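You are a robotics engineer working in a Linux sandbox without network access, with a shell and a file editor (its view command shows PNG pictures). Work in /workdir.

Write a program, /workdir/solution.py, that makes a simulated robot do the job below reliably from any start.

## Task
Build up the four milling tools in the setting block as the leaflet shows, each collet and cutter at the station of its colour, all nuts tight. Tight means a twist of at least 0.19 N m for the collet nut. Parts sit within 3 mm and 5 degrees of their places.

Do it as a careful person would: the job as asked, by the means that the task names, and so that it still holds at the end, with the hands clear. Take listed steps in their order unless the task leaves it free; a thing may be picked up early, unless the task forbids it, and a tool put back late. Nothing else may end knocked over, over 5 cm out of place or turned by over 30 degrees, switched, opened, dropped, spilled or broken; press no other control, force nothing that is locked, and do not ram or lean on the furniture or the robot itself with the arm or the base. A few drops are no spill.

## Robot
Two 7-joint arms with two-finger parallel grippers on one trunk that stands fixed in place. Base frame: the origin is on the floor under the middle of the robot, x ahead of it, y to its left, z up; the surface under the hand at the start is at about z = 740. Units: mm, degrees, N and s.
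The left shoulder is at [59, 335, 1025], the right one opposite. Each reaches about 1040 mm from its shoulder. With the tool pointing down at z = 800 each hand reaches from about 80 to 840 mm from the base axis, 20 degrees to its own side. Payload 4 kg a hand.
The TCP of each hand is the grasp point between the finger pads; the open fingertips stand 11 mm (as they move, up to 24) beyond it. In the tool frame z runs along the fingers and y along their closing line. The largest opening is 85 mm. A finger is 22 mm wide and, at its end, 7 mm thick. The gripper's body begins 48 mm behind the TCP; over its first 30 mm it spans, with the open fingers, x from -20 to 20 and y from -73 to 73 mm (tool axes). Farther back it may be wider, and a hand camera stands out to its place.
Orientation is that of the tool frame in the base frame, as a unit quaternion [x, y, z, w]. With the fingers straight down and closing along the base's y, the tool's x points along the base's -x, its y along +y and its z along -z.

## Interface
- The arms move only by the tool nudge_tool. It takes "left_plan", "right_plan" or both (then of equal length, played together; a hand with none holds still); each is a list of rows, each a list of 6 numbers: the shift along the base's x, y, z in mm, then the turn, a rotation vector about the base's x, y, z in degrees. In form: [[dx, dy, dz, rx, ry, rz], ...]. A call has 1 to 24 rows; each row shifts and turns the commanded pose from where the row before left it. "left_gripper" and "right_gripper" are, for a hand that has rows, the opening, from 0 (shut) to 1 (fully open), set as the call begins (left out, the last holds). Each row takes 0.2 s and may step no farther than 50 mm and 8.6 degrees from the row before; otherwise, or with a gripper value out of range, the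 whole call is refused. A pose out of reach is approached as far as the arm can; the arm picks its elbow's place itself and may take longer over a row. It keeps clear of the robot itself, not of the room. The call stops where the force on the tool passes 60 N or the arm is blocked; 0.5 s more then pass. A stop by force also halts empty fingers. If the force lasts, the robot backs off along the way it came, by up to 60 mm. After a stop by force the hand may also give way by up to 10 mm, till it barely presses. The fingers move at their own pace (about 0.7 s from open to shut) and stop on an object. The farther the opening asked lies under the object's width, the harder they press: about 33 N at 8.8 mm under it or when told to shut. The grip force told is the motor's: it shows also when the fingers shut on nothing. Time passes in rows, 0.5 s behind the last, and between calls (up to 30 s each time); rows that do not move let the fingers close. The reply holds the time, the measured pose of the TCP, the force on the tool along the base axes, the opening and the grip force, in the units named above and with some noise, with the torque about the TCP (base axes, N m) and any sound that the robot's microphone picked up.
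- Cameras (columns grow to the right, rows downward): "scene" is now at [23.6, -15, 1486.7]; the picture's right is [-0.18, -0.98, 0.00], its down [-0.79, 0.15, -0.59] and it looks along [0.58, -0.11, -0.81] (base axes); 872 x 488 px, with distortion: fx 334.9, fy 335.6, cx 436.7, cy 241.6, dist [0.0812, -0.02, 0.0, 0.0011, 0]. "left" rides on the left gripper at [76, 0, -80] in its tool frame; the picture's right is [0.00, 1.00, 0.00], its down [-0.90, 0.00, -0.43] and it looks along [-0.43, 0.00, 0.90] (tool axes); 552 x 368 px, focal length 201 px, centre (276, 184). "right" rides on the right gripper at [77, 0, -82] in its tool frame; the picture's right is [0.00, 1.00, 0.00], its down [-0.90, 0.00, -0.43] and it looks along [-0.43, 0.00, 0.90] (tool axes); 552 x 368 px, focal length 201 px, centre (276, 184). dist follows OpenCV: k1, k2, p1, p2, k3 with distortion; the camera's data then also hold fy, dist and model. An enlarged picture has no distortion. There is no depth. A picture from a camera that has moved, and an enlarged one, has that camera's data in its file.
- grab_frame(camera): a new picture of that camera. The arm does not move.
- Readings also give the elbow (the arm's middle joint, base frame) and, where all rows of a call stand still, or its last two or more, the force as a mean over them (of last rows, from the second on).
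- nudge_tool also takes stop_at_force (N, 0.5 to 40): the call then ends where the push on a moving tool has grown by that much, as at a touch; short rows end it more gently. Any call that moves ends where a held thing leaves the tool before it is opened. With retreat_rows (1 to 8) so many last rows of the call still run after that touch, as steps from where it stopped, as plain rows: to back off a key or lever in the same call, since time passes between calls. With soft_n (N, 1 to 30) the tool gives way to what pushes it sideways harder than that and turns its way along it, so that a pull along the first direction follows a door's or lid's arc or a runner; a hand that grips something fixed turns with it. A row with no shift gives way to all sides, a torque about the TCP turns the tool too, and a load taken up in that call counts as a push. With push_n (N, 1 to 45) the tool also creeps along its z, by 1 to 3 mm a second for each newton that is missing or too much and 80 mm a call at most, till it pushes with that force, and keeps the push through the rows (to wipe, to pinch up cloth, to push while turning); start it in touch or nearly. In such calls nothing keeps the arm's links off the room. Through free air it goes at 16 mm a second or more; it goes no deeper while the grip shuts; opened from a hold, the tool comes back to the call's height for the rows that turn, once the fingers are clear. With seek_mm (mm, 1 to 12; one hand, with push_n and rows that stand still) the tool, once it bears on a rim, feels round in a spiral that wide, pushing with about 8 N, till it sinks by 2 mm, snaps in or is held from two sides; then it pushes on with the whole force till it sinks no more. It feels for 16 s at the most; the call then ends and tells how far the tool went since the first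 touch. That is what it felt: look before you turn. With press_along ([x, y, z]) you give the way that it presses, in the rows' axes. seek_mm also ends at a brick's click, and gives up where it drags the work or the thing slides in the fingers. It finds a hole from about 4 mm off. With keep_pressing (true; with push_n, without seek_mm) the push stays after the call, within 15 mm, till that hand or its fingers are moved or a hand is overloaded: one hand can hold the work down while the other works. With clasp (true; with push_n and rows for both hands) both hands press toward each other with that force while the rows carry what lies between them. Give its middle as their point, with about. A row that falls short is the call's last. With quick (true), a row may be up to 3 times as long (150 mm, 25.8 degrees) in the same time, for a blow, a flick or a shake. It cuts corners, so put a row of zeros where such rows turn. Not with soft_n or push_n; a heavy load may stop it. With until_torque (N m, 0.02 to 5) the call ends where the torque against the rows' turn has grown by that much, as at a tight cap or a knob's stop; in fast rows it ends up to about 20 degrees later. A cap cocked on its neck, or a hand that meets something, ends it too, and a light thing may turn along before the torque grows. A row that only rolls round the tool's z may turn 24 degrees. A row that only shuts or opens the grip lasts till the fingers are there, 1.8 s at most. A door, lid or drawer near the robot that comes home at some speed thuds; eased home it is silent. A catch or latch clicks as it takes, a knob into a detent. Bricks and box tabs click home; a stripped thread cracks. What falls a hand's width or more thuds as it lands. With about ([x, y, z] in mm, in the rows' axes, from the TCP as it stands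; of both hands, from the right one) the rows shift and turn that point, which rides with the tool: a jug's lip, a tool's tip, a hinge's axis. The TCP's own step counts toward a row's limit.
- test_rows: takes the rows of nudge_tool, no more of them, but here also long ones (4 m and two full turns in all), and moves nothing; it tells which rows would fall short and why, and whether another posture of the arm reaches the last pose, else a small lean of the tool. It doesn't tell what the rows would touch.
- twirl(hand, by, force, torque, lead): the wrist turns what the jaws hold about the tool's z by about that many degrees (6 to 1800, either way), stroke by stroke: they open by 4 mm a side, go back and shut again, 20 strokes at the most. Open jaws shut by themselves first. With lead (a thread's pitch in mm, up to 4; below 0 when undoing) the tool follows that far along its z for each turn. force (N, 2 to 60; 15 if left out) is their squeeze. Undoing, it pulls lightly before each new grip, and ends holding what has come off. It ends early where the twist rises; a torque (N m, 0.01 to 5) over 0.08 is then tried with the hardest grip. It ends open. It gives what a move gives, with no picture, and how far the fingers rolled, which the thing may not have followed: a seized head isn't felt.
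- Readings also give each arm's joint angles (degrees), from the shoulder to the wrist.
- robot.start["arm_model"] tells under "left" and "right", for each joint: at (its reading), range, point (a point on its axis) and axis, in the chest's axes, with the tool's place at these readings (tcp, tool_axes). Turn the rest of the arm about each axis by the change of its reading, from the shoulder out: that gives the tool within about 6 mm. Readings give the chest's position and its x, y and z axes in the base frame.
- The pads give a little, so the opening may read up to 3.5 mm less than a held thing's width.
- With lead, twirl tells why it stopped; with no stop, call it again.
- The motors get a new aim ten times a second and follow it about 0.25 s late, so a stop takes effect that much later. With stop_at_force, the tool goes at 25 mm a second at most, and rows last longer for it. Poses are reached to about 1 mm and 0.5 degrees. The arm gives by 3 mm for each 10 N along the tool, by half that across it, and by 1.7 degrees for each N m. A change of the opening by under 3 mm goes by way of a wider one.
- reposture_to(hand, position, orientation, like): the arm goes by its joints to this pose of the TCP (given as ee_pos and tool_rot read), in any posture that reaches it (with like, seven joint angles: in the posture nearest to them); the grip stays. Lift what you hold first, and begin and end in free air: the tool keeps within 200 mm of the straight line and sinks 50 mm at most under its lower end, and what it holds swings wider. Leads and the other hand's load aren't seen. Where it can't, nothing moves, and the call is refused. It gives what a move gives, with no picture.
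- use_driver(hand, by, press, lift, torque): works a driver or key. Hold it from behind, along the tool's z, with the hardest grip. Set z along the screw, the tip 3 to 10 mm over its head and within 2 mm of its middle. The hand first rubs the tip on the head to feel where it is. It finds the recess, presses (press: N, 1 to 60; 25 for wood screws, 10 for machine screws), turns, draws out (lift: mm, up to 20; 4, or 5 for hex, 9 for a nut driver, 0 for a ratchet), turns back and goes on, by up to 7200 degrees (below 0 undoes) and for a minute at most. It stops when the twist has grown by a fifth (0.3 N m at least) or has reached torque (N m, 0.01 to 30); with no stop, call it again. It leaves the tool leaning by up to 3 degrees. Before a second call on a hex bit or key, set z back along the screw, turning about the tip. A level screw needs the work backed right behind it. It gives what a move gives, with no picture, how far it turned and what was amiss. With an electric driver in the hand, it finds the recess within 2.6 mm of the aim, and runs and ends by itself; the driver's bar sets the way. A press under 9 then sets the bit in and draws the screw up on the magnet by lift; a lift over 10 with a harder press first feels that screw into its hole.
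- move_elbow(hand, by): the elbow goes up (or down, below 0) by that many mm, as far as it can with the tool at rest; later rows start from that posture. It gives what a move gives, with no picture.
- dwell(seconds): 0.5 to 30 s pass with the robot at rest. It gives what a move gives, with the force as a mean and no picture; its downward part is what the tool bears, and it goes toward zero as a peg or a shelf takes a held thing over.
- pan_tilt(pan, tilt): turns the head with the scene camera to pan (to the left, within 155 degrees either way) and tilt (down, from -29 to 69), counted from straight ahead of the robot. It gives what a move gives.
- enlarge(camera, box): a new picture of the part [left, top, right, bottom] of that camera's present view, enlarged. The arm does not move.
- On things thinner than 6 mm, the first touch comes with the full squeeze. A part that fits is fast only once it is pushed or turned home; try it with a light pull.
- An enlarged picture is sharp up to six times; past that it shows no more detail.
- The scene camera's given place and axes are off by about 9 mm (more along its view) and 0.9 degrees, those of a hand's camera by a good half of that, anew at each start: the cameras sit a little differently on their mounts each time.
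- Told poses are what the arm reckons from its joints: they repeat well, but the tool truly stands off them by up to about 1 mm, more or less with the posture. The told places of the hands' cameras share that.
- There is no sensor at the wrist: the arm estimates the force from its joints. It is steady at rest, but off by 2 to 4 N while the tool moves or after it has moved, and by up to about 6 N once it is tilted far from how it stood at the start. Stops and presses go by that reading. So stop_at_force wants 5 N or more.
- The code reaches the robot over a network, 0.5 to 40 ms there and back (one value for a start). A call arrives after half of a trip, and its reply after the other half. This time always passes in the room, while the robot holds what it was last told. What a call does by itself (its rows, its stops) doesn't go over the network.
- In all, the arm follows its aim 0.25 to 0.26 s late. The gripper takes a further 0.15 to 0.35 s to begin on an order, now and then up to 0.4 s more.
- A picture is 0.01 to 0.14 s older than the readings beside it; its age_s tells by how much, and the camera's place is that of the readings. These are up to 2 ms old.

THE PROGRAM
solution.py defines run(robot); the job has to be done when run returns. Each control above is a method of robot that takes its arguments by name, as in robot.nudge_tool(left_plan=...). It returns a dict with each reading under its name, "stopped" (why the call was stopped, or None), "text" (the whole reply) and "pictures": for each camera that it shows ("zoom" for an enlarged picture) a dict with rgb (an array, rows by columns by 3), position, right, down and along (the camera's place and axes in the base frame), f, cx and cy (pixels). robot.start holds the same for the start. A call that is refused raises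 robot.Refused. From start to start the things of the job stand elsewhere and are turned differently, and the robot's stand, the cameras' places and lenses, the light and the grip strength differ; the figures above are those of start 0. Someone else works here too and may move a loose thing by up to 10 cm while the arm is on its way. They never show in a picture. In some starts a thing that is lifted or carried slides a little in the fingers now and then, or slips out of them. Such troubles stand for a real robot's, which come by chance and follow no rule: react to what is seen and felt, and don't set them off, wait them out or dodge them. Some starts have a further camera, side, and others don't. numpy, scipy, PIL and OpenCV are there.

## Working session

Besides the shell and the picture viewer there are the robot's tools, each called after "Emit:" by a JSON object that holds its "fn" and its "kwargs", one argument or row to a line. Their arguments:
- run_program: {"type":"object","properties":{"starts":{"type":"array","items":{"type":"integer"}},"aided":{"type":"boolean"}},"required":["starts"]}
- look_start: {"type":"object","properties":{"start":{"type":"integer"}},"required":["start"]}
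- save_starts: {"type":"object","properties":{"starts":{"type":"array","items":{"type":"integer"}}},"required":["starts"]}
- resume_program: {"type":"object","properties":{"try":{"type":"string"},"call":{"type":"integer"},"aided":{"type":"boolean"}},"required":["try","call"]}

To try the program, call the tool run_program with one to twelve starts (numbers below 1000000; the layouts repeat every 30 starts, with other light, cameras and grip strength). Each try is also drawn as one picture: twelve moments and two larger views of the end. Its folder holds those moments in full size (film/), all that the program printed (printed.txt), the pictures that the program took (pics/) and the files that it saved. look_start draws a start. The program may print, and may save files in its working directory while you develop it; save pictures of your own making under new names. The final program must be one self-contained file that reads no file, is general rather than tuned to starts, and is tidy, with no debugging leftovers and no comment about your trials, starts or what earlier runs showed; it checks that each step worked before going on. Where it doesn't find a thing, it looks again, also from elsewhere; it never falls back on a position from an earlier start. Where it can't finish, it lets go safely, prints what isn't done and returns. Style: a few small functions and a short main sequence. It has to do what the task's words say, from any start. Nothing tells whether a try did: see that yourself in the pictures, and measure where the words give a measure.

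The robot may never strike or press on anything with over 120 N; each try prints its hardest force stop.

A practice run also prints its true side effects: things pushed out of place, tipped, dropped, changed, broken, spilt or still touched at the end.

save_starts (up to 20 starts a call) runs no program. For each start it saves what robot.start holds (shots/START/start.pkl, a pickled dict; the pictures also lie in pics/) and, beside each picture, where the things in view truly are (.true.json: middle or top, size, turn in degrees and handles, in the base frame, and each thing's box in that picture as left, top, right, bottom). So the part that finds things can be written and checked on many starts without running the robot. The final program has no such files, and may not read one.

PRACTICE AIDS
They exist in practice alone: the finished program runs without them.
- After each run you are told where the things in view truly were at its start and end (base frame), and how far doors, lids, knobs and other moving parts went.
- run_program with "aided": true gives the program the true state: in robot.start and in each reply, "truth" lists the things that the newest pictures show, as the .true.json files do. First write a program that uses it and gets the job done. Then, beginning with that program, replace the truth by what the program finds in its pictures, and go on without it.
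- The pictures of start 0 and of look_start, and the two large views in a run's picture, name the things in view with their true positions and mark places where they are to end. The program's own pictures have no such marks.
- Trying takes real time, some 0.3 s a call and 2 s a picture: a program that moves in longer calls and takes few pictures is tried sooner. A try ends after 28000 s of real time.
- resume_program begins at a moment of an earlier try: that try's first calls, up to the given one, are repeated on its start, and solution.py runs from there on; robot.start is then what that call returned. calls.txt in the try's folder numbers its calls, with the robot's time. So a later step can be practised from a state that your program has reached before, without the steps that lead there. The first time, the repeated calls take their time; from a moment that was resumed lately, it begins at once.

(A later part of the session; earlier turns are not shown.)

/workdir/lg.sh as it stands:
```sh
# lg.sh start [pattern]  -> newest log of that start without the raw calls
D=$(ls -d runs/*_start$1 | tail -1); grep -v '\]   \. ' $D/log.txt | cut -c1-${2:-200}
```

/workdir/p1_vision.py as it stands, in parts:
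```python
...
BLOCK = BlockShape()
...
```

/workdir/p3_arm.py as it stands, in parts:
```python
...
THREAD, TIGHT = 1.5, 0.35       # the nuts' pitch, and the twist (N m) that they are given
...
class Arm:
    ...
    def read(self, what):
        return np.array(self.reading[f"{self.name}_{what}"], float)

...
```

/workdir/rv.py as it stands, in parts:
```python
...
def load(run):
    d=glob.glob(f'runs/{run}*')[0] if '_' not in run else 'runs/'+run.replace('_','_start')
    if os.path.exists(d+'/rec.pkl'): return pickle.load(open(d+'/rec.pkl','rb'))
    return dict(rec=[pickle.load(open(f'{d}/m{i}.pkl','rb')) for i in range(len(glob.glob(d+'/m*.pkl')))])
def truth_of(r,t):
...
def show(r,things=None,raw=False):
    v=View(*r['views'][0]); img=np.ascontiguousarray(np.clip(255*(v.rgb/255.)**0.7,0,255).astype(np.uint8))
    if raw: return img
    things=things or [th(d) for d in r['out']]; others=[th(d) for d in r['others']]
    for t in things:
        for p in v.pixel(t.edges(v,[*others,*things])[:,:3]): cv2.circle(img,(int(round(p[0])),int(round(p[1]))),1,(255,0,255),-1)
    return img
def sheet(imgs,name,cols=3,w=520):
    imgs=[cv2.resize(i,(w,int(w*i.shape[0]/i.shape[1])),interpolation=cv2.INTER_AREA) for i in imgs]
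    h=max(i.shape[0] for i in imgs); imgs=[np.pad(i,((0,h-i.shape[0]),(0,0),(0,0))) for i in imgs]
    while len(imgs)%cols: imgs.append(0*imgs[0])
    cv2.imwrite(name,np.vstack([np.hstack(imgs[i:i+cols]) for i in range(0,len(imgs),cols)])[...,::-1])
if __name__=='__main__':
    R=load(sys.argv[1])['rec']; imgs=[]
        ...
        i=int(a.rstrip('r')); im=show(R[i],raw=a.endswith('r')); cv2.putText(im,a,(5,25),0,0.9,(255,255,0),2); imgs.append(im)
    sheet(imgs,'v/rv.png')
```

Emit:
{"fn": "run_program", "kwargs": {
  "starts": [1,2,3,4,7,8,9,10,11],
  "aided": true
}}

```text
start 1: the program ran to its end; ended at 630 s after 368 calls; force stops 0; side effects: none; picture: runs/014_start1/film.png
truly, at the start (base frame, mm): tool holder middle [832.0, 151.0, 780.0], turned -15.0 degrees; red collet middle [627.0, -604.0, 758.0], turned 107.0 degrees; twist drill middle [681.0, -411.0, 786.0], turned -95.0 degrees; tool holder middle [708.0, -234.0, 780.0], turned -44.0 degrees; blue collet middle [598.0, -493.0, 758.0], turned 150.0 degrees; end mill middle [673.0, -511.0, 786.0], turned -95.0 degrees; tool holder middle [477.0, -99.0, 780.0], turned -11.0 degrees; green collet middle [591.0, -551.0, 758.0], turned 23.0 degrees; ball mill middle [685.0, -361.0, 786.0], turned -95.0 degrees; tool holder middle [636.0, 247.0, 780.0], turned 95.0 degrees; yellow collet middle [376.0, -482.0, 758.0], turned 51.0 degrees; reamer middle [677.0, -461.0, 786.0], turned -95.0 degrees; collet nut middle [429.0, 270.0, 753.0], turned 82.0 degrees; collet nut middle [367.0, 89.0, 753.0], turned -27.0 degrees; collet nut middle [465.0, 89.0, 753.0], turned -94.0 degrees; collet nut middle [390.0, -5.0, 753.0], turned 23.0 degrees
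truly, at the end (base frame, mm): tool holder middle [580.0, -162.0, 793.0], turned -88.0 degrees; twist drill middle [580.0, -86.0, 844.0], turned -94.0 degrees; tool holder middle [580.0, -314.0, 793.0], turned -91.0 degrees; end mill middle [581.0, -162.0, 844.0], turned -95.0 degrees; tool holder middle [580.0, -238.0, 793.0], turned -90.0 degrees; ball mill middle [580.0, -238.0, 844.0], turned -94.0 degrees; tool holder middle [580.0, -86.0, 793.0], turned 92.0 degrees; yellow collet middle [580.0, -314.0, 828.0], turned 47.0 degrees; reamer middle [580.0, -314.0, 844.0], turned -96.0 degrees; collet nut middle [580.0, -86.0, 843.0], turned 103.0 degrees; collet nut middle [580.0, -238.0, 843.0], turned -27.0 degrees; collet nut middle [580.0, -162.0, 843.0], turned -95.0 degrees; collet nut middle [580.0, -314.0, 838.0], turned -154.0 degrees; collet rack middle [530.0, -510.0, 748.0], turned -90.0 degrees; shank rack middle [679.0, -436.0, 754.0], turned -95.0 degrees
yellow station: the nut is not where it was; trying again

start 2: the program ran to its end; ended at 729 s after 446 calls; force stops 0; side effects: none; picture: runs/014_start2/film.png
truly, at the start (base frame, mm): tool holder middle [772.0, -285.0, 780.0], turned -146.0 degrees; red collet middle [418.0, -543.0, 758.0], turned 21.0 degrees; twist drill middle [727.0, -509.0, 786.0], turned -126.0 degrees; tool holder middle [904.0, 145.0, 780.0], turned 129.0 degrees; blue collet middle [422.0, -383.0, 758.0], turned -109.0 degrees; end mill middle [668.0, -590.0, 786.0], turned -126.0 degrees; tool holder middle [864.0, 53.0, 780.0], turned 112.0 degrees; green collet middle [575.0, -701.0, 751.0], turned 17.0 degrees; ball mill middle [756.0, -468.0, 786.0], turned -126.0 degrees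; tool holder middle [752.0, -120.0, 780.0], turned -167.0 degrees; yellow collet middle [512.0, -508.0, 758.0], turned 140.0 degrees; reamer middle [698.0, -549.0, 786.0], turned -126.0 degrees; collet nut middle [597.0, 229.0, 753.0], turned -34.0 degrees; collet nut middle [384.0, -20.0, 753.0], turned 23.0 degrees; collet nut middle [440.0, -120.0, 753.0], turned 177.0 degrees; collet nut middle [521.0, -194.0, 753.0], turned -144.0 degrees
truly, at the end (base frame, mm): tool holder middle [630.0, -364.0, 793.0], turned -91.0 degrees; red collet middle [630.0, -136.0, 828.0], turned 24.0 degrees; twist drill middle [630.0, -136.0, 844.0], turned -126.0 degrees; tool holder middle [630.0, -136.0, 793.0], turned 89.0 degrees; blue collet middle [631.0, -212.0, 828.0], turned -111.0 degrees; end mill middle [631.0, -212.0, 844.0], turned -126.0 degrees; tool holder middle [630.0, -212.0, 793.0], turned 89.0 degrees; green collet middle [630.0, -288.0, 828.0], turned -154.0 degrees; ball mill middle [630.0, -288.0, 844.0], turned -126.0 degrees; tool holder middle [630.0, -288.0, 793.0], turned -91.0 degrees; yellow collet middle [631.0, -364.0, 828.0], turned 132.0 degrees; reamer middle [630.0, -364.0, 844.0], turned -127.0 degrees; collet nut middle [630.0, -136.0, 843.0], turned -33.0 degrees; collet nut middle [630.0, -212.0, 843.0], turned 23.0 degrees; collet nut middle [630.0, -288.0, 843.0], turned 176.0 degrees; collet nut middle [630.0, -364.0, 838.0], turned -43.0 degrees

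start 3: the program ran to its end; ended at 673 s after 637 calls; force stops 0; side effects: none; picture: runs/014_start3/film.png
truly, at the start (base frame, mm): tool holder middle [654.0, -57.0, 780.0], turned 6.0 degrees; red collet middle [509.0, -579.0, 758.0], turned -157.0 degrees; twist drill middle [794.0, -563.0, 786.0], turned -58.0 degrees; tool holder middle [558.0, -299.0, 780.0], turned 114.0 degrees; blue collet middle [549.0, -457.0, 758.0], turned -132.0 degrees; end mill middle [847.0, -647.0, 786.0], turned -58.0 degrees; tool holder middle [761.0, -326.0, 780.0], turned -152.0 degrees; green collet middle [558.0, -620.0, 758.0], turned -10.0 degrees; ball mill middle [767.0, -520.0, 786.0], turned -58.0 degrees; tool holder middle [638.0, 217.0, 780.0], turned 170.0 degrees; yellow collet middle [444.0, -405.0, 758.0], turned -83.0 degrees; reamer middle [820.0, -605.0, 786.0], turned -58.0 degrees; collet nut middle [456.0, 161.0, 753.0], turned 113.0 degrees; collet nut middle [543.0, -9.0, 753.0], turned -103.0 degrees; collet nut middle [570.0, 115.0, 753.0], turned -146.0 degrees; collet nut middle [557.0, -221.0, 753.0], turned 39.0 degrees
truly, at the end (base frame, mm): tool holder middle [680.0, -212.0, 793.0], turned 91.0 degrees; red collet middle [680.0, -137.0, 828.0], turned -164.0 degrees; twist drill middle [680.0, -136.0, 844.0], turned -25.0 degrees; tool holder middle [680.0, -288.0, 793.0], turned 91.0 degrees; blue collet middle [680.0, -211.0, 828.0], turned -138.0 degrees; end mill middle [680.0, -211.0, 844.0], turned -58.0 degrees; tool holder middle [680.0, -364.0, 793.0], turned -89.0 degrees; green collet middle [681.0, -288.0, 828.0], turned -15.0 degrees; ball mill middle [681.0, -288.0, 844.0], turned -59.0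 degrees; tool holder middle [680.0, -137.0, 793.0], turned 91.0 degrees; yellow collet middle [680.0, -364.0, 828.0], turned -81.0 degrees; reamer middle [820.0, -605.0, 786.0], turned -58.0 degrees; collet nut middle [680.0, -137.0, 843.0], turned 113.0 degrees; collet nut middle [680.0, -288.0, 843.0], turned -102.0 degrees; collet nut middle [680.0, -212.0, 843.0], turned -146.0 degrees; collet nut middle [557.0, -221.0, 753.0], turned 39.0 degrees
yellow station: the cutter is not where it was; trying again
yellow station: the cutter is not where it was; trying again
The yellow tool is not finished: the cutter was not found.

start 4: the program ran to its end; ended at 643 s after 367 calls; force stops 0; side effects: none; picture: runs/014_start4/film.png
truly, at the start (base frame, mm): tool holder middle [420.0, 287.0, 780.0], turned 69.0 degrees; red collet middle [494.0, -338.0, 758.0], turned -90.0 degrees; twist drill middle [723.0, -385.0, 786.0], turned -63.0 degrees; tool holder middle [650.0, 267.0, 780.0], turned 0.0 degrees; blue collet middle [573.0, -335.0, 758.0], turned 96.0 degrees; end mill middle [768.0, -474.0, 786.0], turned -63.0 degrees; tool holder middle [687.0, 53.0, 780.0], turned 11.0 degrees; green collet middle [507.0, -484.0, 758.0], turned -52.0 degrees; ball mill middle [700.0, -341.0, 786.0], turned -63.0 degrees; tool holder middle [740.0, 275.0, 780.0], turned 139.0 degrees; yellow collet middle [587.0, -445.0, 762.0], turned -90.0 degrees; reamer middle [746.0, -430.0, 786.0], turned -63.0 degrees; collet nut middle [585.0, 353.0, 753.0], turned 16.0 degrees; collet nut middle [508.0, 231.0, 753.0], turned 5.0 degrees; collet nut middle [417.0, 60.0, 753.0], turned 119.0 degrees; collet nut middle [488.0, 76.0, 753.0],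 turned -4.0 degrees
truly, at the end (base frame, mm): tool holder middle [630.0, -36.0, 793.0], turned 90.0 degrees; twist drill middle [630.0, -36.0, 844.0], turned -62.0 degrees; tool holder middle [630.0, -188.0, 793.0], turned -90.0 degrees; blue collet middle [630.0, -111.0, 828.0], turned 94.0 degrees; end mill middle [629.0, -111.0, 844.0], turned -34.0 degrees; tool holder middle [630.0, -264.0, 793.0], turned -89.0 degrees; ball mill middle [631.0, -188.0, 844.0], turned -63.0 degrees; tool holder middle [630.0, -112.0, 793.0], turned 90.0 degrees; yellow collet middle [630.0, -264.0, 828.0], turned -83.0 degrees; reamer middle [630.0, -263.0, 844.0], turned -60.0 degrees; collet nut middle [630.0, -36.0, 843.0], turned 15.0 degrees; collet nut middle [630.0, -112.0, 843.0], turned 5.0 degrees; collet nut middle [630.0, -264.0, 838.0], turned -70.0 degrees; collet nut middle [630.0, -188.0, 843.0], turned -23.0 degrees; collet rack middle [586.0, -470.0, 748.0], turned -90.0 degrees; shank rack middle [734.0, -407.0, 754.0], turned -63.0 degrees

start 7: the program ran to its end; ended at 648 s after 371 calls; force stops 0; side effects: none; picture: runs/014_start7/film.png
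truly, at the start (base frame, mm): tool holder middle [635.0, 189.0, 780.0], turned -159.0 degrees; red collet middle [639.0, -567.0, 758.0], turned 150.0 degrees; twist drill middle [739.0, -426.0, 786.0], turned -74.0 degrees; tool holder middle [723.0, -221.0, 780.0], turned -2.0 degrees; blue collet middle [482.0, -506.0, 758.0], turned 108.0 degrees; end mill middle [767.0, -522.0, 786.0], turned -74.0 degrees; tool holder middle [751.0, -91.0, 780.0], turned -90.0 degrees; green collet middle [780.0, -695.0, 758.0], turned -160.0 degrees; ball mill middle [725.0, -378.0, 786.0], turned -74.0 degrees; tool holder middle [503.0, -199.0, 780.0], turned 29.0 degrees; yellow collet middle [580.0, -535.0, 762.0], turned -90.0 degrees; reamer middle [753.0, -474.0, 786.0], turned -74.0 degrees; collet nut middle [540.0, 182.0, 753.0], turned -160.0 degrees; collet nut middle [419.0, 151.0, 753.0], turned -103.0 degrees; collet nut middle [552.0, -22.0, 753.0], turned 106.0 degrees; collet nut middle [373.0, -83.0, 753.0], turned -118.0 degrees
truly, at the end (base frame, mm): tool holder middle [630.0, -136.0, 793.0], turned -90.0 degrees; red collet middle [630.0, -136.0, 828.0], turned 177.0 degrees; twist drill middle [630.0, -136.0, 844.0], turned -24.0 degrees; tool holder middle [630.0, -364.0, 793.0], turned -90.0 degrees; end mill middle [631.0, -211.0, 844.0], turned -38.0 degrees; tool holder middle [630.0, -212.0, 793.0], turned -90.0 degrees; ball mill middle [631.0, -287.0, 844.0], turned -74.0 degrees; tool holder middle [630.0, -288.0, 793.0], turned 90.0 degrees; yellow collet middle [630.0, -365.0, 828.0], turned -83.0 degrees; reamer middle [630.0, -365.0, 844.0], turned -76.0 degrees; collet nut middle [630.0, -136.0, 843.0], turned -160.0 degrees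; collet nut middle [630.0, -212.0, 843.0], turned -104.0 degrees; collet nut middle [630.0, -288.0, 843.0], turned 96.0 degrees; collet nut middle [630.0, -364.0, 838.0], turned -11.0 degrees; collet rack middle [580.0, -560.0, 748.0], turned -90.0 degrees; shank rack middle [745.0, -449.0, 754.0], turned -74.0 degrees
blue station: the holder slipped out of the fingers; trying again

start 8: the program ran to its end; ended at 952 s after 676 calls; force stops 0; side effects: none; picture: runs/014_start8/film.png
truly, at the start (base frame, mm): tool holder middle [845.0, 115.0, 780.0], turned -104.0 degrees; red collet middle [396.0, -554.0, 758.0], turned -125.0 degrees; twist drill middle [685.0, -458.0, 786.0], turned -112.0 degrees; tool holder middle [702.0, 2.0, 780.0], turned -8.0 degrees; blue collet middle [579.0, -389.0, 758.0], turned -133.0 degrees; end mill middle [648.0, -551.0, 786.0], turned -112.0 degrees; tool holder middle [720.0, 280.0, 780.0], turned 156.0 degrees; green collet middle [515.0, -626.0, 758.0], turned -84.0 degrees; ball mill middle [703.0, -411.0, 786.0], turned -112.0 degrees; tool holder middle [688.0, -84.0, 780.0], turned 94.0 degrees; yellow collet middle [400.0, -356.0, 762.0], turned -101.0 degrees; reamer middle [666.0, -504.0, 786.0], turned -112.0 degrees; collet nut middle [328.0, 134.0, 753.0], turned -28.0 degrees; collet nut middle [408.0, -9.0, 753.0], turned 130.0 degrees; collet nut middle [357.0, 69.0, 753.0], turned -97.0 degrees; collet nut middle [495.0, -182.0, 753.0], turned 41.0 degrees
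truly, at the end (base frame, mm): tool holder middle [580.0, -162.0, 793.0], turned -90.0 degrees; red collet middle [580.0, -87.0, 828.0], turned -126.0 degrees; twist drill middle [580.0, -87.0, 844.0], turned -113.0 degrees; tool holder middle [580.0, -238.0, 793.0], turned -90.0 degrees; blue collet middle [580.0, -162.0, 828.0], turned -140.0 degrees; end mill middle [580.0, -161.0, 844.0], turned -110.0 degrees; tool holder middle [580.0, -86.0, 793.0], turned 89.0 degrees; green collet middle [581.0, -239.0, 828.0], turned -86.0 degrees; ball mill middle [581.0, -239.0, 844.0], turned -112.0 degrees; tool holder middle [580.0, -314.0, 793.0], turned 92.0 degrees; yellow collet middle [580.0, -314.0, 828.0], turned -114.0 degrees; reamer middle [580.0, -314.0, 844.0], turned -102.0 degrees; collet nut middle [580.0, -86.0, 843.0], turned 132.0 degrees; collet nut middle [580.0, -238.0, 843.0], turned 130.0 degrees; collet nut middle [580.0, -162.0, 843.0], turned -95.0 degrees; collet nut middle [580.0, -314.0, 838.0], turned -77.0 degrees
yellow station: the cutter slipped out of the fingers; trying again
red station: the nut slipped out of the fingers; trying again
red station: the nut slipped out of the fingers; trying again
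red station: the nut is not where it was; trying again

start 9: the program ran to its end; ended at 741 s after 574 calls; force stops 0; side effects: none; picture: runs/014_start9/film.png
truly, at the start (base frame, mm): tool holder middle [533.0, -136.0, 780.0], turned -64.0 degrees; red collet middle [629.0, -516.0, 762.0], turned -90.0 degrees; twist drill middle [737.0, -476.0, 786.0], turned -65.0 degrees; tool holder middle [527.0, 295.0, 780.0], turned 12.0 degrees; blue collet middle [420.0, -372.0, 758.0], turned -170.0 degrees; end mill middle [779.0, -567.0, 786.0], turned -65.0 degrees; tool holder middle [680.0, 287.0, 780.0], turned 39.0 degrees; green collet middle [656.0, -641.0, 758.0], turned -72.0 degrees; ball mill middle [717.0, -430.0, 786.0], turned -65.0 degrees; tool holder middle [815.0, -160.0, 780.0], turned 158.0 degrees; yellow collet middle [494.0, -523.0, 758.0], turned 86.0 degrees; reamer middle [758.0, -521.0, 786.0], turned -65.0 degrees; collet nut middle [475.0, 176.0, 753.0], turned 109.0 degrees; collet nut middle [588.0, 174.0, 753.0], turned -90.0 degrees; collet nut middle [448.0, 46.0, 753.0], turned -138.0 degrees; collet nut middle [602.0, -2.0, 753.0], turned -6.0 degrees
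truly, at the end (base frame, mm): tool holder middle [680.0, -238.0, 793.0], turned -90.0 degrees; red collet middle [680.0, -86.0, 828.0], turned -105.0 degrees; twist drill middle [680.0, -86.0, 844.0], turned -15.0 degrees; tool holder middle [680.0, -86.0, 793.0], turned -90.0 degrees; blue collet middle [681.0, -162.0, 828.0], turned -169.0 degrees; end mill middle [779.0, -567.0, 786.0], turned -65.0 degrees; tool holder middle [680.0, -162.0, 793.0], turned 89.0 degrees; green collet middle [681.0, -238.0, 828.0], turned -66.0 degrees; ball mill middle [681.0, -238.0, 844.0], turned -66.0 degrees; tool holder middle [680.0, -314.0, 793.0], turned 90.0 degrees; yellow collet middle [680.0, -315.0, 828.0], turned 85.0 degrees; reamer middle [680.0, -314.0, 844.0], turned -64.0 degrees; collet nut middle [680.0, -86.0, 843.0], turned 109.0 degrees; collet nut middle [680.0, -238.0, 843.0], turned -91.0 degrees; collet nut middle [680.0, -314.0, 838.0], turned 42.0 degrees; collet nut middle [602.0, -2.0, 753.0], turned -6.0 degrees
blue station: the holder slipped out of the fingers; trying again
blue station: the cutter is not where it was; trying again
blue station: the cutter is not where it was; trying again
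The blue tool is not finished: the cutter was not found.

start 10: the program ran to its end; ended at 588 s after 509 calls; force stops 0; side effects: ts tool3 on the floor; picture: runs/014_start10/film.png
truly, at the start (base frame, mm): tool holder middle [440.0, -153.0, 780.0], turned -176.0 degrees; red collet middle [401.0, -423.0, 758.0], turned -133.0 degrees; twist drill middle [739.0, -503.0, 786.0], turned -83.0 degrees; tool holder middle [664.0, 255.0, 780.0], turned 133.0 degrees; blue collet middle [496.0, -395.0, 758.0], turned 95.0 degrees; end mill middle [752.0, -602.0, 786.0], turned -83.0 degrees; tool holder middle [855.0, 78.0, 780.0], turned 120.0 degrees; green collet middle [488.0, -597.0, 758.0], turned -2.0 degrees; ball mill middle [733.0, -453.0, 786.0], turned -83.0 degrees; tool holder middle [765.0, -299.0, 780.0], turned -146.0 degrees; yellow collet middle [419.0, -363.0, 758.0], turned -13.0 degrees; reamer middle [745.0, -552.0, 786.0], turned -83.0 degrees; collet nut middle [415.0, 169.0, 753.0], turned 123.0 degrees; collet nut middle [502.0, 92.0, 753.0], turned 162.0 degrees; collet nut middle [450.0, 20.0, 753.0], turned -96.0 degrees; collet nut middle [523.0, -59.0, 753.0], turned -153.0 degrees
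truly, at the end (base frame, mm): tool holder middle [630.0, -238.0, 793.0], turned 89.0 degrees; red collet middle [631.0, -86.0, 828.0], turned -130.0 degrees; twist drill middle [726.0, -132.0, 744.0], turned -112.0 degrees; tool holder middle [630.0, -86.0, 793.0], turned 89.0 degrees; end mill middle [630.0, -161.0, 844.0], turned -63.0 degrees; tool holder middle [630.0, -162.0, 793.0], turned 91.0 degrees; green collet middle [631.0, -238.0, 828.0], turned -4.0 degrees; ball mill middle [631.0, -238.0, 844.0], turned -82.0 degrees; tool holder middle [630.0, -314.0, 793.0], turned -88.0 degrees; yellow collet middle [630.0, -314.0, 828.0], turned -18.0 degrees; reamer middle [389.0, -771.0, 7.0], turned -134.0 degrees; collet nut middle [630.0, -86.0, 843.0], turned 131.0 degrees; collet nut middle [630.0, -162.0, 843.0], turned 161.0 degrees; collet nut middle [630.0, -238.0, 843.0], turned -96.0 degrees; collet nut middle [523.0, -59.0, 753.0], turned -153.0 degrees; collet rack middle [580.0, -510.0, 748.0], turned -90.0 degrees
yellow station: the yellow station does not look as it should; trying again
yellow station: the cutter is not where it was; trying again
The yellow tool is not finished: the cutter was not found.

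start 11: the program ran to its end; ended at 640 s after 364 calls; force stops 0; side effects: none; picture: runs/014_start11/film.png
truly, at the start (base frame, mm): tool holder middle [718.0, 256.0, 780.0], turned 100.0 degrees; red collet middle [348.0, -507.0, 758.0], turned 77.0 degrees; twist drill middle [687.0, -390.0, 786.0], turned -113.0 degrees; tool holder middle [783.0, 77.0, 780.0], turned -114.0 degrees; blue collet middle [335.0, -389.0, 758.0], turned 139.0 degrees; end mill middle [648.0, -483.0, 786.0], turned -113.0 degrees; tool holder middle [516.0, 160.0, 780.0], turned -111.0 degrees; green collet middle [618.0, -696.0, 758.0], turned 127.0 degrees; ball mill middle [706.0, -344.0, 786.0], turned -113.0 degrees; tool holder middle [701.0, -234.0, 780.0], turned -83.0 degrees; yellow collet middle [582.0, -499.0, 758.0], turned 71.0 degrees; reamer middle [668.0, -436.0, 786.0], turned -113.0 degrees; collet nut middle [628.0, 345.0, 753.0], turned -82.0 degrees; collet nut middle [395.0, 195.0, 753.0], turned 8.0 degrees; collet nut middle [409.0, 99.0, 753.0], turned -174.0 degrees; collet nut middle [426.0, -89.0, 753.0], turned 28.0 degrees
truly, at the end (base frame, mm): tool holder middle [580.0, -86.0, 793.0], turned 92.0 degrees; red collet middle [581.0, -86.0, 828.0], turned 79.0 degrees; twist drill middle [581.0, -86.0, 844.0], turned -112.0 degrees; tool holder middle [580.0, -238.0, 793.0], turned -92.0 degrees; blue collet middle [580.0, -161.0, 828.0], turned 137.0 degrees; end mill middle [580.0, -161.0, 844.0], turned -113.0 degrees; tool holder middle [580.0, -162.0, 793.0], turned -88.0 degrees; green collet middle [580.0, -238.0, 828.0], turned 131.0 degrees; ball mill middle [580.0, -238.0, 844.0], turned -111.0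 degrees; tool holder middle [580.0, -314.0, 793.0], turned -89.0 degrees; yellow collet middle [580.0, -313.0, 828.0], turned 72.0 degrees; reamer middle [580.0, -314.0, 844.0], turned -116.0 degrees; collet nut middle [580.0, -86.0, 843.0], turned -112.0 degrees; collet nut middle [580.0, -162.0, 843.0], turned 9.0 degrees; collet nut middle [580.0, -238.0, 843.0], turned -174.0 degrees; collet nut middle [580.0, -314.0, 838.0], turned -151.0 degrees
```

```bash
cd /workdir; cat > ev.sh <<'EOF'
# ev.sh START [width] -> only the unusual lines of the newest log
bash lg.sh $1 ${2:-170} | awk '/BLOCK/{on=1} on' | grep -v ' M .*q 0\.[4-9].*moved \[ *-\?[0-2]\.[0-9]* *-\?[0-2]\.[0-9]* *-\?[0-2]\.[0-9]* *\]\|PLAN.*seat\|DONE\| gap -\?[0-4]\.\|TIGHT\|BLOCK' | sed 's/  */ /g'
EOF
for s in 10 3 9; do echo == $s; bash ev.sh $s; done
```

```text
== 10
[104 118] M 5 check_load holder q 0.51 p 0.67 moved [ 1.8 -1.8 -19.5] at [ 632.7 -165.4 791.5] err [ 1.2 -1.6 -18. ] tilt 1.5/2 yaw 4.5
[226 294] M 33 check_load cutter q 0.35 p 0.69 moved [-0.2 0.7 0.3] at [629.7 -84. 879.3] err [-0.1 0.2 0.3] tilt 0.3/0
[226 294] M 34 check_load cutter q 0.41 p 0.11 moved [ 2.3 1.4 -24.8] at [623.1 -83.2 855.1] err [ -2.6 0.5 -24.1] tilt 5.9/0
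[226 294] M 35 check_load cutter q 0.22 p 0.09 moved [ 0.7 -1. -0.9] at [639.6 -85.6 878.4] err [ 3.5 -0.6 -1.1] tilt 8.5/0
[226 294] M 36 check_load cutter q 0.22 p 0.73 moved [ -0.7 1.1 -15.8] at [611.3 -83.5 866.3] err [ -5.9 0.4 -14.7] tilt 17.7/0
[226 294] M 37 check_load cutter q 0.05 p 0.54 moved [-0.4 0.1 15.6] at [647.4 -84.5 896.5] err [ 6.5 -0.2 16. ] tilt 15.1/0
[226 294] M 38 check_load cutter q 0.12 p 0.00 moved [0.3 2. 1.9] at [603.8 -82.6 887.3] err [-9.1 0.8 4.7] tilt 24.0/0
[226 294] M 39 check_load cutter q -0.03 p 0.31 moved [ 0.8 0. 15.6] at [657.3 -84.6 899.3] err [10. -0.4 16.6] tilt 24.4/0
[226 294] M 40 check_load cutter q 0.13 p 0.00 moved [ -0.3 -0.1 -13.7] at [595.4 -84.6 876.2] err [-11.9 -0.2 -9.5] tilt 32.7/0
[226 294] M 41 check_load cutter q -0.18 p 0.56 moved [-0.4 -0.1 20.5] at [664.2 -84.8 908.2] err [12.5 -0.4 23.1] tilt 31.2/0
[230 299] gap 20.6
[232 300] M 43 check_load cutter q 0.50 p 0.15 moved [ 1.1 0.4 -25.3] at [632.6 -86.6 853.2] err [ 1.3 0.7 -49.8] tilt 1.0/6
[240 309] M 45 seated cutter q 0.36 p 0.00 moved [ 1.2 0.1 -2.1] at [632.3 -86.4 799.9] err [ 10.1 -2.4 -41.1] tilt 0.2/13
[278 364] M 53 seated cutter q 0.34 p 0.60 moved [ 0.8 -0.1 0.4] at [ 631.6 -238.5 802.4] err [0.2 0.2 0.4] tilt 0.6/0
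[286 378] M 55 check_load cutter q 0.34 p 0.77 moved [-0.1 -0.2 1.1] at [ 630.2 -313.3 879.3] err [ 0.2 -0.1 0.3] tilt 0.2/0
[286 378] M 56 check_load cutter q 0.46 p 0.69 moved [ 6.7 0.2 -5. ] at [ 627.9 -312.9 874.1] err [-1.6 0.2 -4.9] tilt 0.7/0
[286 378] M 57 check_load cutter q 0.29 p 0.18 moved [ 0.6 -0. -0.2] at [ 640.2 -313. 878.5] err [ 3.6 -0.2 -1. ] tilt 9.0/0
[286 378] M 58 check_load cutter q 0.74 p 0.39 moved [ -0.4 0.1 -17. ] at [ 611.9 -313.1 864.2] err [ -6. 0.1 -16.6] tilt 16.8/0
[286 378] M 59 check_load cutter q 0.24 p 0.45 moved [-0.1 -0. 11.9] at [ 648.5 -313. 892.2] err [ 7.2 -0.1 11.6] tilt 15.7/0
[286 378] M 60 check_load cutter q 0.06 p 0.00 moved [ 0.7 0.3 23.2] at [ 604.4 -312.9 907.8] err [-8.9 0.2 25.3] tilt 23.4/0
[286 378] M 61 check_load cutter q 0.11 p 0.43 moved [ 0.1 -0.1 15.7] at [ 657.4 -313. 899. ] err [10.5 -0.1 16.5] tilt 23.7/0
[286 378] M 62 check_load cutter q 0.34 p 0.00 moved [ -0.5 0.3 -16.2] at [ 595.1 -313. 872.8] err [-12.1 0.2 -12.9] tilt 32.9/0
[286 378] M 63 check_load cutter q -0.06 p 0.40 moved [-0.9 0.1 18.7] at [ 664.6 -312.7 906.1] err [12.9 -0. 21.1] tilt 31.1/0
[290 384] gap 27.7
[293 385] M 66 check_station collet q 0.09 p 0.00 moved [ 2.2 -0.2 -0. ] at [ 633. -314.1 810. ] err [ 3. -0.1 0.5] tilt 0.0/0
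[299 396] X transfer the yellow station does not look as it should
[302 399] M 68 sight cutter q 0.43 p 0.00 moved [ 4.9 1.2 -0. ] at [ 751.2 -552.1 743.9] err [419.2 278.9 775.9] tilt 0.0/86
[302 399] X transfer the cutter is not where it was
[314 404] S cutter yellow 25 0.11@871,-468 0.11@867,-275L-90 0.10@913,-180L-124
[382 444] S cutter yellow 25 0.18@561,-194L89 0.12@697,-81L-135 0.11@907,-470L-83
[451 498] S cutter yellow 25 0.16@856,-317 0.15@872,-468 0.13@565,-108L-42
[460 518] M 71 check_station cutter q 0.31 p 0.51 moved [ 1.5 -4.6 0.1] at [632.6 -91. 802.1] err [ -2.4 13. -36.9] tilt 0.0/17
[467 526] gap 14.7
[470 528] M 73 check_station cutter q 0.60 p 0.00 moved [-2.7 5.7 0.4] at [629.9 -85.4 802.4] err [-96.1 46.6 100.4] tilt 0.0/90
[509 588] END real 1258 cpu 80 MB 306
== 3
[200 261] M 28 sight collet q 0.73 p 0.98 moved [-0.3 3.3 -2.2] at [ 442.6 -405.3 737.2] err [-1.4 -0.3 -2.3] tilt 0.0/0
[209 275] gap 5.7
[215 282] M 32 sight cutter q 0.54 p 0.67 moved [-3. 1.3 0. ] at [ 793.9 -562.7 743.8] err [-0.1 0.3 -0.2] tilt 0.0/0
[220 293] M 33 check_load cutter q 0.36 p 0.62 moved [-0.1 0.1 0.6] at [ 680.2 -136.1 879.7] err [-0. -0.2 -0.3] tilt 0.4/0
[220 293] M 34 check_load cutter q 0.37 p 0.02 moved [ 6.6 0.1 -19.2] at [ 677.7 -136.1 860.7] err [ -0.6 -0.2 -19.3] tilt 2.3/0
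[220 293] M 35 check_load cutter q 0.50 p 0.47 moved [-1.1 0.2 16. ] at [ 688.5 -135.9 895.4] err [ 3.5 -0.2 15.1] tilt 6.8/0
[220 293] M 36 check_load cutter q 0.18 p 0.00 moved [ -0.5 -0.5 -18.4] at [ 661.6 -136.8 863.7] err [ -6.9 -0.6 -17.9] tilt 15.9/0
[220 293] M 37 check_load cutter q 0.11 p 0.31 moved [-1. 0.6 -0.2] at [ 697.7 -135.6 880.9] err [ 7. -0.1 -0.5] tilt 14.8/0
[220 293] M 38 check_load cutter q 0.28 p 0.00 moved [-2.7 0.3 26.6] at [ 650.8 -136. 912.2] err [-10.3 -0.3 27.7] tilt 26.8/0
[220 293] M 39 check_load cutter q -0.09 p 0.36 moved [ 0.8 0.3 -8. ] at [ 708.3 -135.8 876. ] err [10.7 -0.1 -7.8] tilt 24.7/0
[220 293] M 40 check_load cutter q 0.34 p 0.00 moved [-5.6 0.9 28.9] at [ 639.8 -135.5 919. ] err [-14.4 -0.2 30.2] tilt 37.9/0
[220 293] M 41 check_load cutter q -0.08 p 0.96 moved [ 2.6 -0.2 -22. ] at [ 718.4 -136.4 866.2] err [ 14.5 -0.2 -21.3] tilt 34.7/0
[226 306] gap 46.1
[228 308] M 43 check_load cutter q 0.29 p 0.00 moved [ 0.4 -0.7 17.8] at [ 676.5 -133.3 895.8] err [ 6.3 -0.4 31.8] tilt 0.3/12
[228 308] M 44 check_load cutter q 0.36 p 0.45 moved [-0.4 -0.1 -0.9] at [ 668.7 -132.7 877.6] err [ 4.8 -0.2 13.1] tilt 8.4/12
[228 308] M 45 check_load cutter q 0.10 p 0.47 moved [ -0.1 -0.7 -19.3] at [ 683. -133.4 859.3] err [ 6.7 -0.5 -5.2] tilt 8.7/12
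[228 308] M 46 check_load cutter q 0.49 p 0.41 moved [ 0.7 0.2 -23.7] at [ 662.9 -132.4 856.2] err [ 4. 0. -9.3] tilt 15.3/12
[228 308] M 47 check_load cutter q 0.17 p 0.47 moved [ 1.3 -0.5 -16.7] at [ 691.2 -133.2 863.4] err [ 9. -0.4 -2.4] tilt 16.9/12
[228 308] M 48 check_load cutter q 0.15 p 0.03 moved [ -0.5 0.3 -17.2] at [ 655.1 -132.3 865.1] err [ 2.4 -0.4 -2.7] tilt 24.4/12
[228 308] M 49 check_load cutter q 0.06 p 0.38 moved [ 0.3 -0.1 -18.4] at [ 696.8 -132.8 864.1] err [ 9.8 -0.3 -3.5] tilt 23.9/12
[228 308] M 50 check_load cutter q 0.32 p 0.00 moved [-3.6 -0.6 14.2] at [ 645.8 -133.2 899.8] err [ 0.7 -0.2 27.5] tilt 36.5/12
[228 308] M 51 check_load cutter q 0.00 p 0.22 moved [-0.1 0.3 -0. ] at [ 702.6 -132.4 885.9] err [10.4 0. 15.5] tilt 32.0/12
[235 317] M 53 seated cutter q 0.79 p 0.00 moved [ 0.2 0.2 15.1] at [ 680.8 -136.3 817.1] err [ 2.1 0.8 15.1] tilt 0.3/0
[247 326] M 54 sight cutter q 0.70 p 0.75 moved [0.1 5.2 0.1] at [ 847.8 -646.5 743.9] err [ 0.8 0.5 -0.1] tilt 0.0/0
[286 385] M 63 sight cutter q 0.27 p 0.00 moved [ 0.5 0.1 -0. ] at [ 824.2 -606.9 743.9] err [ 4.2 -1.9 -0.1] tilt 0.0/0
[286 385] X transfer the cutter is not where it was
[298 391] S cutter yellow 25 0.33@821,-607 0.17@909,-348L-98 0.15@880,-393
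[366 429] S cutter yellow 25 0.68@824,-608 0.25@787,-171L19 0.21@935,-356L-96
[434 472] S cutter yellow 25 0.70@825,-607 0.22@618,-390 0.20@884,-392
[439 494] X transfer the cutter is not where it was
[451 499] S cutter yellow 25 0.32@820,-607 0.28@909,-342L-97 0.13@882,-392
[519 540] S cutter yellow 25 0.68@823,-608 0.27@787,-171L19 0.21@934,-356L-97
[588 590] S cutter yellow 25 0.71@825,-606 0.26@885,-391 0.17@618,-390
[606 625] M 69 sight nut q 0.82 p 1.00 moved [-3.2 0.1 0.4] at [569.9 114.9 739.3] err [-0.1 -0.1 -0.7] tilt 0.0/0
[637 673] END real 1558 cpu 98 MB 330
== 9
[99 111] X transfer the holder slipped out of the fingers
[111 116] S holder steel 25 1.02@682,287 0.35@579,-38L-0 0.33@500,550L2 0.28@615,-62L-1 0.27@529,634L-91 0.21@580,-60L3
[157 202] M 15 check_station block q 0.33 p 0.00 moved [ 3.8 -0.5 0.1] at [ 684.5 -200.4 779.1] 
[198 263] gap 5.7
[204 270] M 25 sight collet q 0.71 p 0.65 moved [-2. 3.1 0.6] at [ 655.9 -641. 739.9] err [-0.1 0. 0.4] tilt 0.0/0
[229 303] M 31 check_station holder q 0.72 p 0.97 moved [-3.9 0.4 0.5] at [ 680.5 -314. 753.5] err [ 0.5 -0. 1. ] tilt 0.0/0 yaw 3.4
[232 309] gap 5.4
[254 342] M 37 sight cutter q 0.58 p 0.00 moved [-3.7 1.1 0.1] at [ 777.8 -566.2 743.8] err [-1.2 0.8 -0.2] tilt 0.0/0
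[254 342] X transfer the cutter is not where it was
[266 346] S cutter blue 25 0.48@780,-566 0.30@950,-254L-93 0.16@977,-196L-143
[334 382] S cutter blue 25 0.92@781,-568 0.34@985,-248L-94 0.28@1018,-244L-177
[337 392] M 38 sight cutter q 0.57 p 0.00 moved [-3.6 1.4 0.1] at [ 777.7 -566.1 744. ] err [-1.3 0.9 -0. ] tilt 0.0/0
[337 392] X transfer the cutter is not where it was
[349 397] S cutter blue 25 0.50@780,-568 0.15@973,-202L177 0.14@949,-321L-90
[417 433] S cutter blue 25 0.88@781,-568 0.32@988,-282L-97 0.30@1026,-244L2
[485 475] S cutter blue 25 0.90@782,-566 0.34@984,-254L90 0.30@986,-225L-95
[573 737] M 60 tighten nut q 0.68 p 1.00 moved [-0.3 0.4 -4.9] at [ 680.1 -314.3 825.6] err [ 0.1 -0.3 0.6] tilt 0.0/0
[574 741] END real 1615 cpu 114 MB 319
```

```bash
cd /workdir && for s in 8 7 1 2 4 11; do echo == $s; bash ev.sh $s 150 | awk '/check_load/{if($1==p)next; p=$1} {print}'; done; cat > rv2.py <<'EOF'
# rv2.py RUN_START:i[r] ...   (several runs on one sheet)
exec(open('rv.py').read().split("if __name__")[0])
def rec(run,i): return pickle.load(open('runs/'+run.replace('_','_start')+f'/m{i}.pkl','rb'))
if __name__=='__main__':
    imgs=[]
    for a in sys.argv[1:]:
        run,i=a.split(':'); im=show(rec(run,int(i.rstrip('r'))),raw=i.endswith('r')); cv2.putText(im,a,(5,25),0,0.8,(255,255,0),2); imgs.append(im)
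    sheet(imgs,'v/rv.png')
EOF
python3 rv2.py 014_10:33 014_10:55 014_10:58 014_3:63 014_9:37 014_10:5
```

```text
== 8
[142 185] M 14 check_station block q 0.33 p 0.00 moved [-0.5 0.4 0.2] at [ 580.1 -199.2 779.2] 
[204 270] M 28 sight collet q 0.82 p 1.00 moved [-0.4 -5.5 1.9] at [ 398.8 -357.8 741.7] err [-1.2 -1.8 -1.8] tilt 0.0/0
[211 280] M 30 check_load collet q 0.64 p 0.98 moved [1.4 1.3 3.1] at [ 582. -312.5 869.3] err [-0. 0.6 0.8] tilt 0.4/1
[219 289] gap 7.7
[336 403] S cutter yellow 25 0.43@668,-506 0.26@823,-382L91 0.13@838,-148L-105
[404 446] S cutter yellow 25 0.75@667,-504 0.22@818,-360 0.20@931,453L-92
[413 474] X transfer the cutter slipped out of the fingers
[425 478] S cutter yellow 25 0.19@819,-157L-74 0.12@843,-315L-88 0.11@814,-192L74
[493 520] S cutter yellow 25 0.47@667,-505 0.25@820,-361 0.22@823,-381L92
[512 555] M 50 sight nut q 0.81 p 1.00 moved [-0. -3.3 0.9] at [327.3 134.1 740. ] err [-0.7 0.1 -0. ] tilt 0.0/0
[516 563] X transfer the nut slipped out of the fingers
[529 574] S nut black 26 1.30@409,-10 1.23@357,68 1.20@395,146U 0.18@609,146L120
[531 587] PLAN nut black right [389.4 130.6 764.2 70. 56. ] [ 498. -448. 776.2 0. -34. ] STAGE
[537 603] X transfer the nut slipped out of the fingers
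[551 624] S nut black 26 1.29@409,-10 1.27@361,62 1.19@327,85U 0.18@612,135L-89
[555 635] PLAN nut black left [329.5 102. 764.2 80. -56. ] [ 434.7 -108. 777.3 -180. 34. ] STAGE
[558 642] M 52 sight nut q 0.61 p 0.96 moved [ 0.2 4.8 -0.6] at [326.7 89.7 765.9] err [ 0.7 3.7 -0.1] tilt 180.0/180
[564 658] M 53 check_load nut q 0.47 p 0.92 moved [ 0.1 0.2 -8. ] at [ 436.2 -108.8 781.1] err [ 0.2 -0.7 -3.9] tilt 90.1/90
[568 665] notyet nut red
[570 665] PLAN nut black left [ 410.7 -108.2 771.7 -180. -48. ] [421.9 -96.4 767.1 -80. 42. ] STAGE
[572 668] M 54 sight nut q 0.08 p 0.32 moved [5.7 9.4 0.6] at [443.6 -98.8 760.5] err [ 5.6 36.1 0.4] tilt 90.7/90
[572 668] X transfer the nut is not where it was
[586 682] S nut black 26 1.27@496,-180 1.25@361,63 1.25@409,-7 0.90@425,-133L180 0.25@658,-221L57
[588 697] PLAN nut black left [ 410.5 -133.3 769.1 -0.3 56. ] [ 415.1 -111.2 767.8 -160. -34.5] STAGE
[601 727] notyet nut red
[621 763] M 61 sight nut q 0.76 p 0.94 moved [ 3.1 -11.7 0.1] at [359.6 60. 739.2] err [-1.4 -0. -0.8] tilt 0.0/0
[675 948] M 75 tighten nut q 0.62 p 0.98 moved [ 0.7 -0.2 -4.9] at [ 580.3 -313.4 825.8] err [0.3 0.6 0.8] tilt 0.0/0
[676 952] END real 1971 cpu 134 MB 310
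== 7
[105 128] X transfer the holder slipped out of the fingers
[117 131] S holder steel 25 1.07@749,-91 1.07@723,-220 0.42@925,-420L167 0.40@914,-149L166 0.37@878,-288L177 0.36@796,-115L147
[217 302] gap 6.1
[228 317] M 30 check_load collet q 0.67 p 1.00 moved [0.4 1.4 3.4] at [ 629.8 -361.2 869. ] err [0.1 0.7 0.5] tilt 1.0/1
[232 323] gap 7.1
[258 366] M 38 check_load cutter q 0.60 p 0.62 moved [ -0.8 -0.1 -15. ] at [ 628.3 -210.7 863.4] err [-0.1 0.1 -0.6] tilt 0.8/1
[284 399] M 44 seated cutter q 0.37 p 0.65 moved [ 0.4 0.5 -0.9] at [ 630.6 -286.3 801.1] err [-0.7 0.5 -0.9] tilt 0.5/0
[370 645] M 66 tighten nut q 0.60 p 1.00 moved [ 0.6 -0.6 -4.9] at [ 630.2 -363.7 825.5] err [0.2 0.3 0.5] tilt 0.0/0
[371 648] END real 1353 cpu 101 MB 304
== 1
[143 189] M 14 check_station block q 0.38 p 0.00 moved [-0.1 0.1 -0.2] at [ 579.8 -200.3 778.8] 
[165 221] gap 6.4
[180 243] gap 5.8
[214 288] gap 5.5
[332 469] M 60 sight nut q -0.01 p 0.24 moved [-0.5 0. 0. ] at [389.8 -6.9 739. ] err [51.8 47.1 -1. ] tilt 0.0/0
[332 469] X transfer the nut is not where it was
[344 473] S nut black 26 1.27@328,-63 0.44@645,-106L75 0.37@669,-212L-136 0.34@588,30L-99 0.32@665,-96L-103 0.22@534,-423U
[367 625] M 66 tighten nut q 0.73 p 1.00 moved [-0.1 -0.7 -4.9] at [ 579.7 -314.6 825.6] err [-0.3 -0.6 0.6] tilt 0.0/0
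[368 630] END real 1322 cpu 82 MB 319
== 2
[158 215] gap 6.0
[244 276] S collet green 25 0.52@574,-702L-95 0.16@860,-413L-1 0.15@857,-365L1
[247 295] PLAN collet green right [ 573.2 -712.2 765.9 85.4 0. ] [ 469.5 -352. 766.2 0. 0.7] STAGE
[258 315] notyet collet green
[260 318] PLAN collet green left [ 452.3 -352. 764.7 0. 56. ] [ 480.5 -38.3 787.8 -140. -27.5] STAGE
[273 346] notyet collet green
[290 375] gap 5.0
[305 395] gap 6.4
[445 726] M 69 tighten nut q 0.74 p 1.00 moved [ 0.4 1.2 -5. ] at [ 629.8 -364.3 825.7] err [-0.2 -0.3 0.7] tilt 0.0/0
[446 729] END real 1571 cpu 79 MB 311
== 4
[178 241] gap 5.4
[203 273] M 28 sight collet q 0.82 p 0.96 moved [-3. -1.5 3.5] at [ 586.4 -445.5 744. ] err [-0.6 -0.5 0.5] tilt 0.0/0
[212 287] gap 5.6
[218 292] M 32 sight cutter q 0.59 p 0.71 moved [-4. -1.2 0. ] at [ 722.9 -385.2 743.9] err [-0.1 -0.2 -0.1] tilt 0.0/0
[251 344] M 40 sight cutter q 0.57 p 0.73 moved [-3.8 -2. 0.1] at [ 700. -340.4 743.8] err [-0. -0.4 -0.2] tilt 0.0/0
[264 363] M 43 seated cutter q 0.34 p 0.62 moved [0. 0.6 0.5] at [ 630.6 -187.4 802.5] err [-0.6 0.3 0.5] tilt 0.4/0
[335 479] M 60 sight nut q 0.86 p 1.00 moved [-1.8 -3.1 0.7] at [417.1 59.7 740.4] err [ 0.1 -0.3 0.4] tilt 0.0/0
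[367 643] END real 1409 cpu 65 MB 306
== 11
[148 204] M 14 check_station block q 0.27 p 0.00 moved [ 1.1 0.7 -0. ] at [ 580.9 -199.2 779. ] 
[169 236] gap 6.4
[185 258] gap 6.4
[191 267] M 24 sight collet q 0.74 p 0.85 moved [-3.8 0.2 -2.6] at [ 616.4 -696.8 736.7] err [-1.6 -0.8 -2.8] tilt 0.0/0
[196 276] M 25 check_load collet q 0.53 p 0.57 moved [1.2 0.5 3.9] at [ 582.1 -236.3 869.9] err [-1. 0.8 0.4] tilt 0.5/0
[200 282] gap 7.1
[224 310] M 32 sight cutter q 0.63 p 0.71 moved [-3.4 1.7 -0. ] at [ 686. -390. 743.8] err [-1. -0. -0.2] tilt 0.0/0
[271 382] M 43 seated cutter q 0.38 p 0.67 moved [-0.5 -0.5 0.7] at [ 580. -237.5 802.7] err [0. 0.4 0.7] tilt 0.1/0
[274 386] M 44 sight cutter q 0.65 p 0.71 moved [-3.2 2.9 0.1] at [ 666.9 -435.7 744. ] err [-0.1 0.3 0. ] tilt 0.0/0
[363 636] M 65 tighten nut q 0.65 p 1.00 moved [-0.1 -0.2 -5.3] at [ 579.5 -313.3 825.3] err [-0.5 0.7 0.3] tilt 0.0/0
[364 640] END real 1377 cpu 67 MB 312
```

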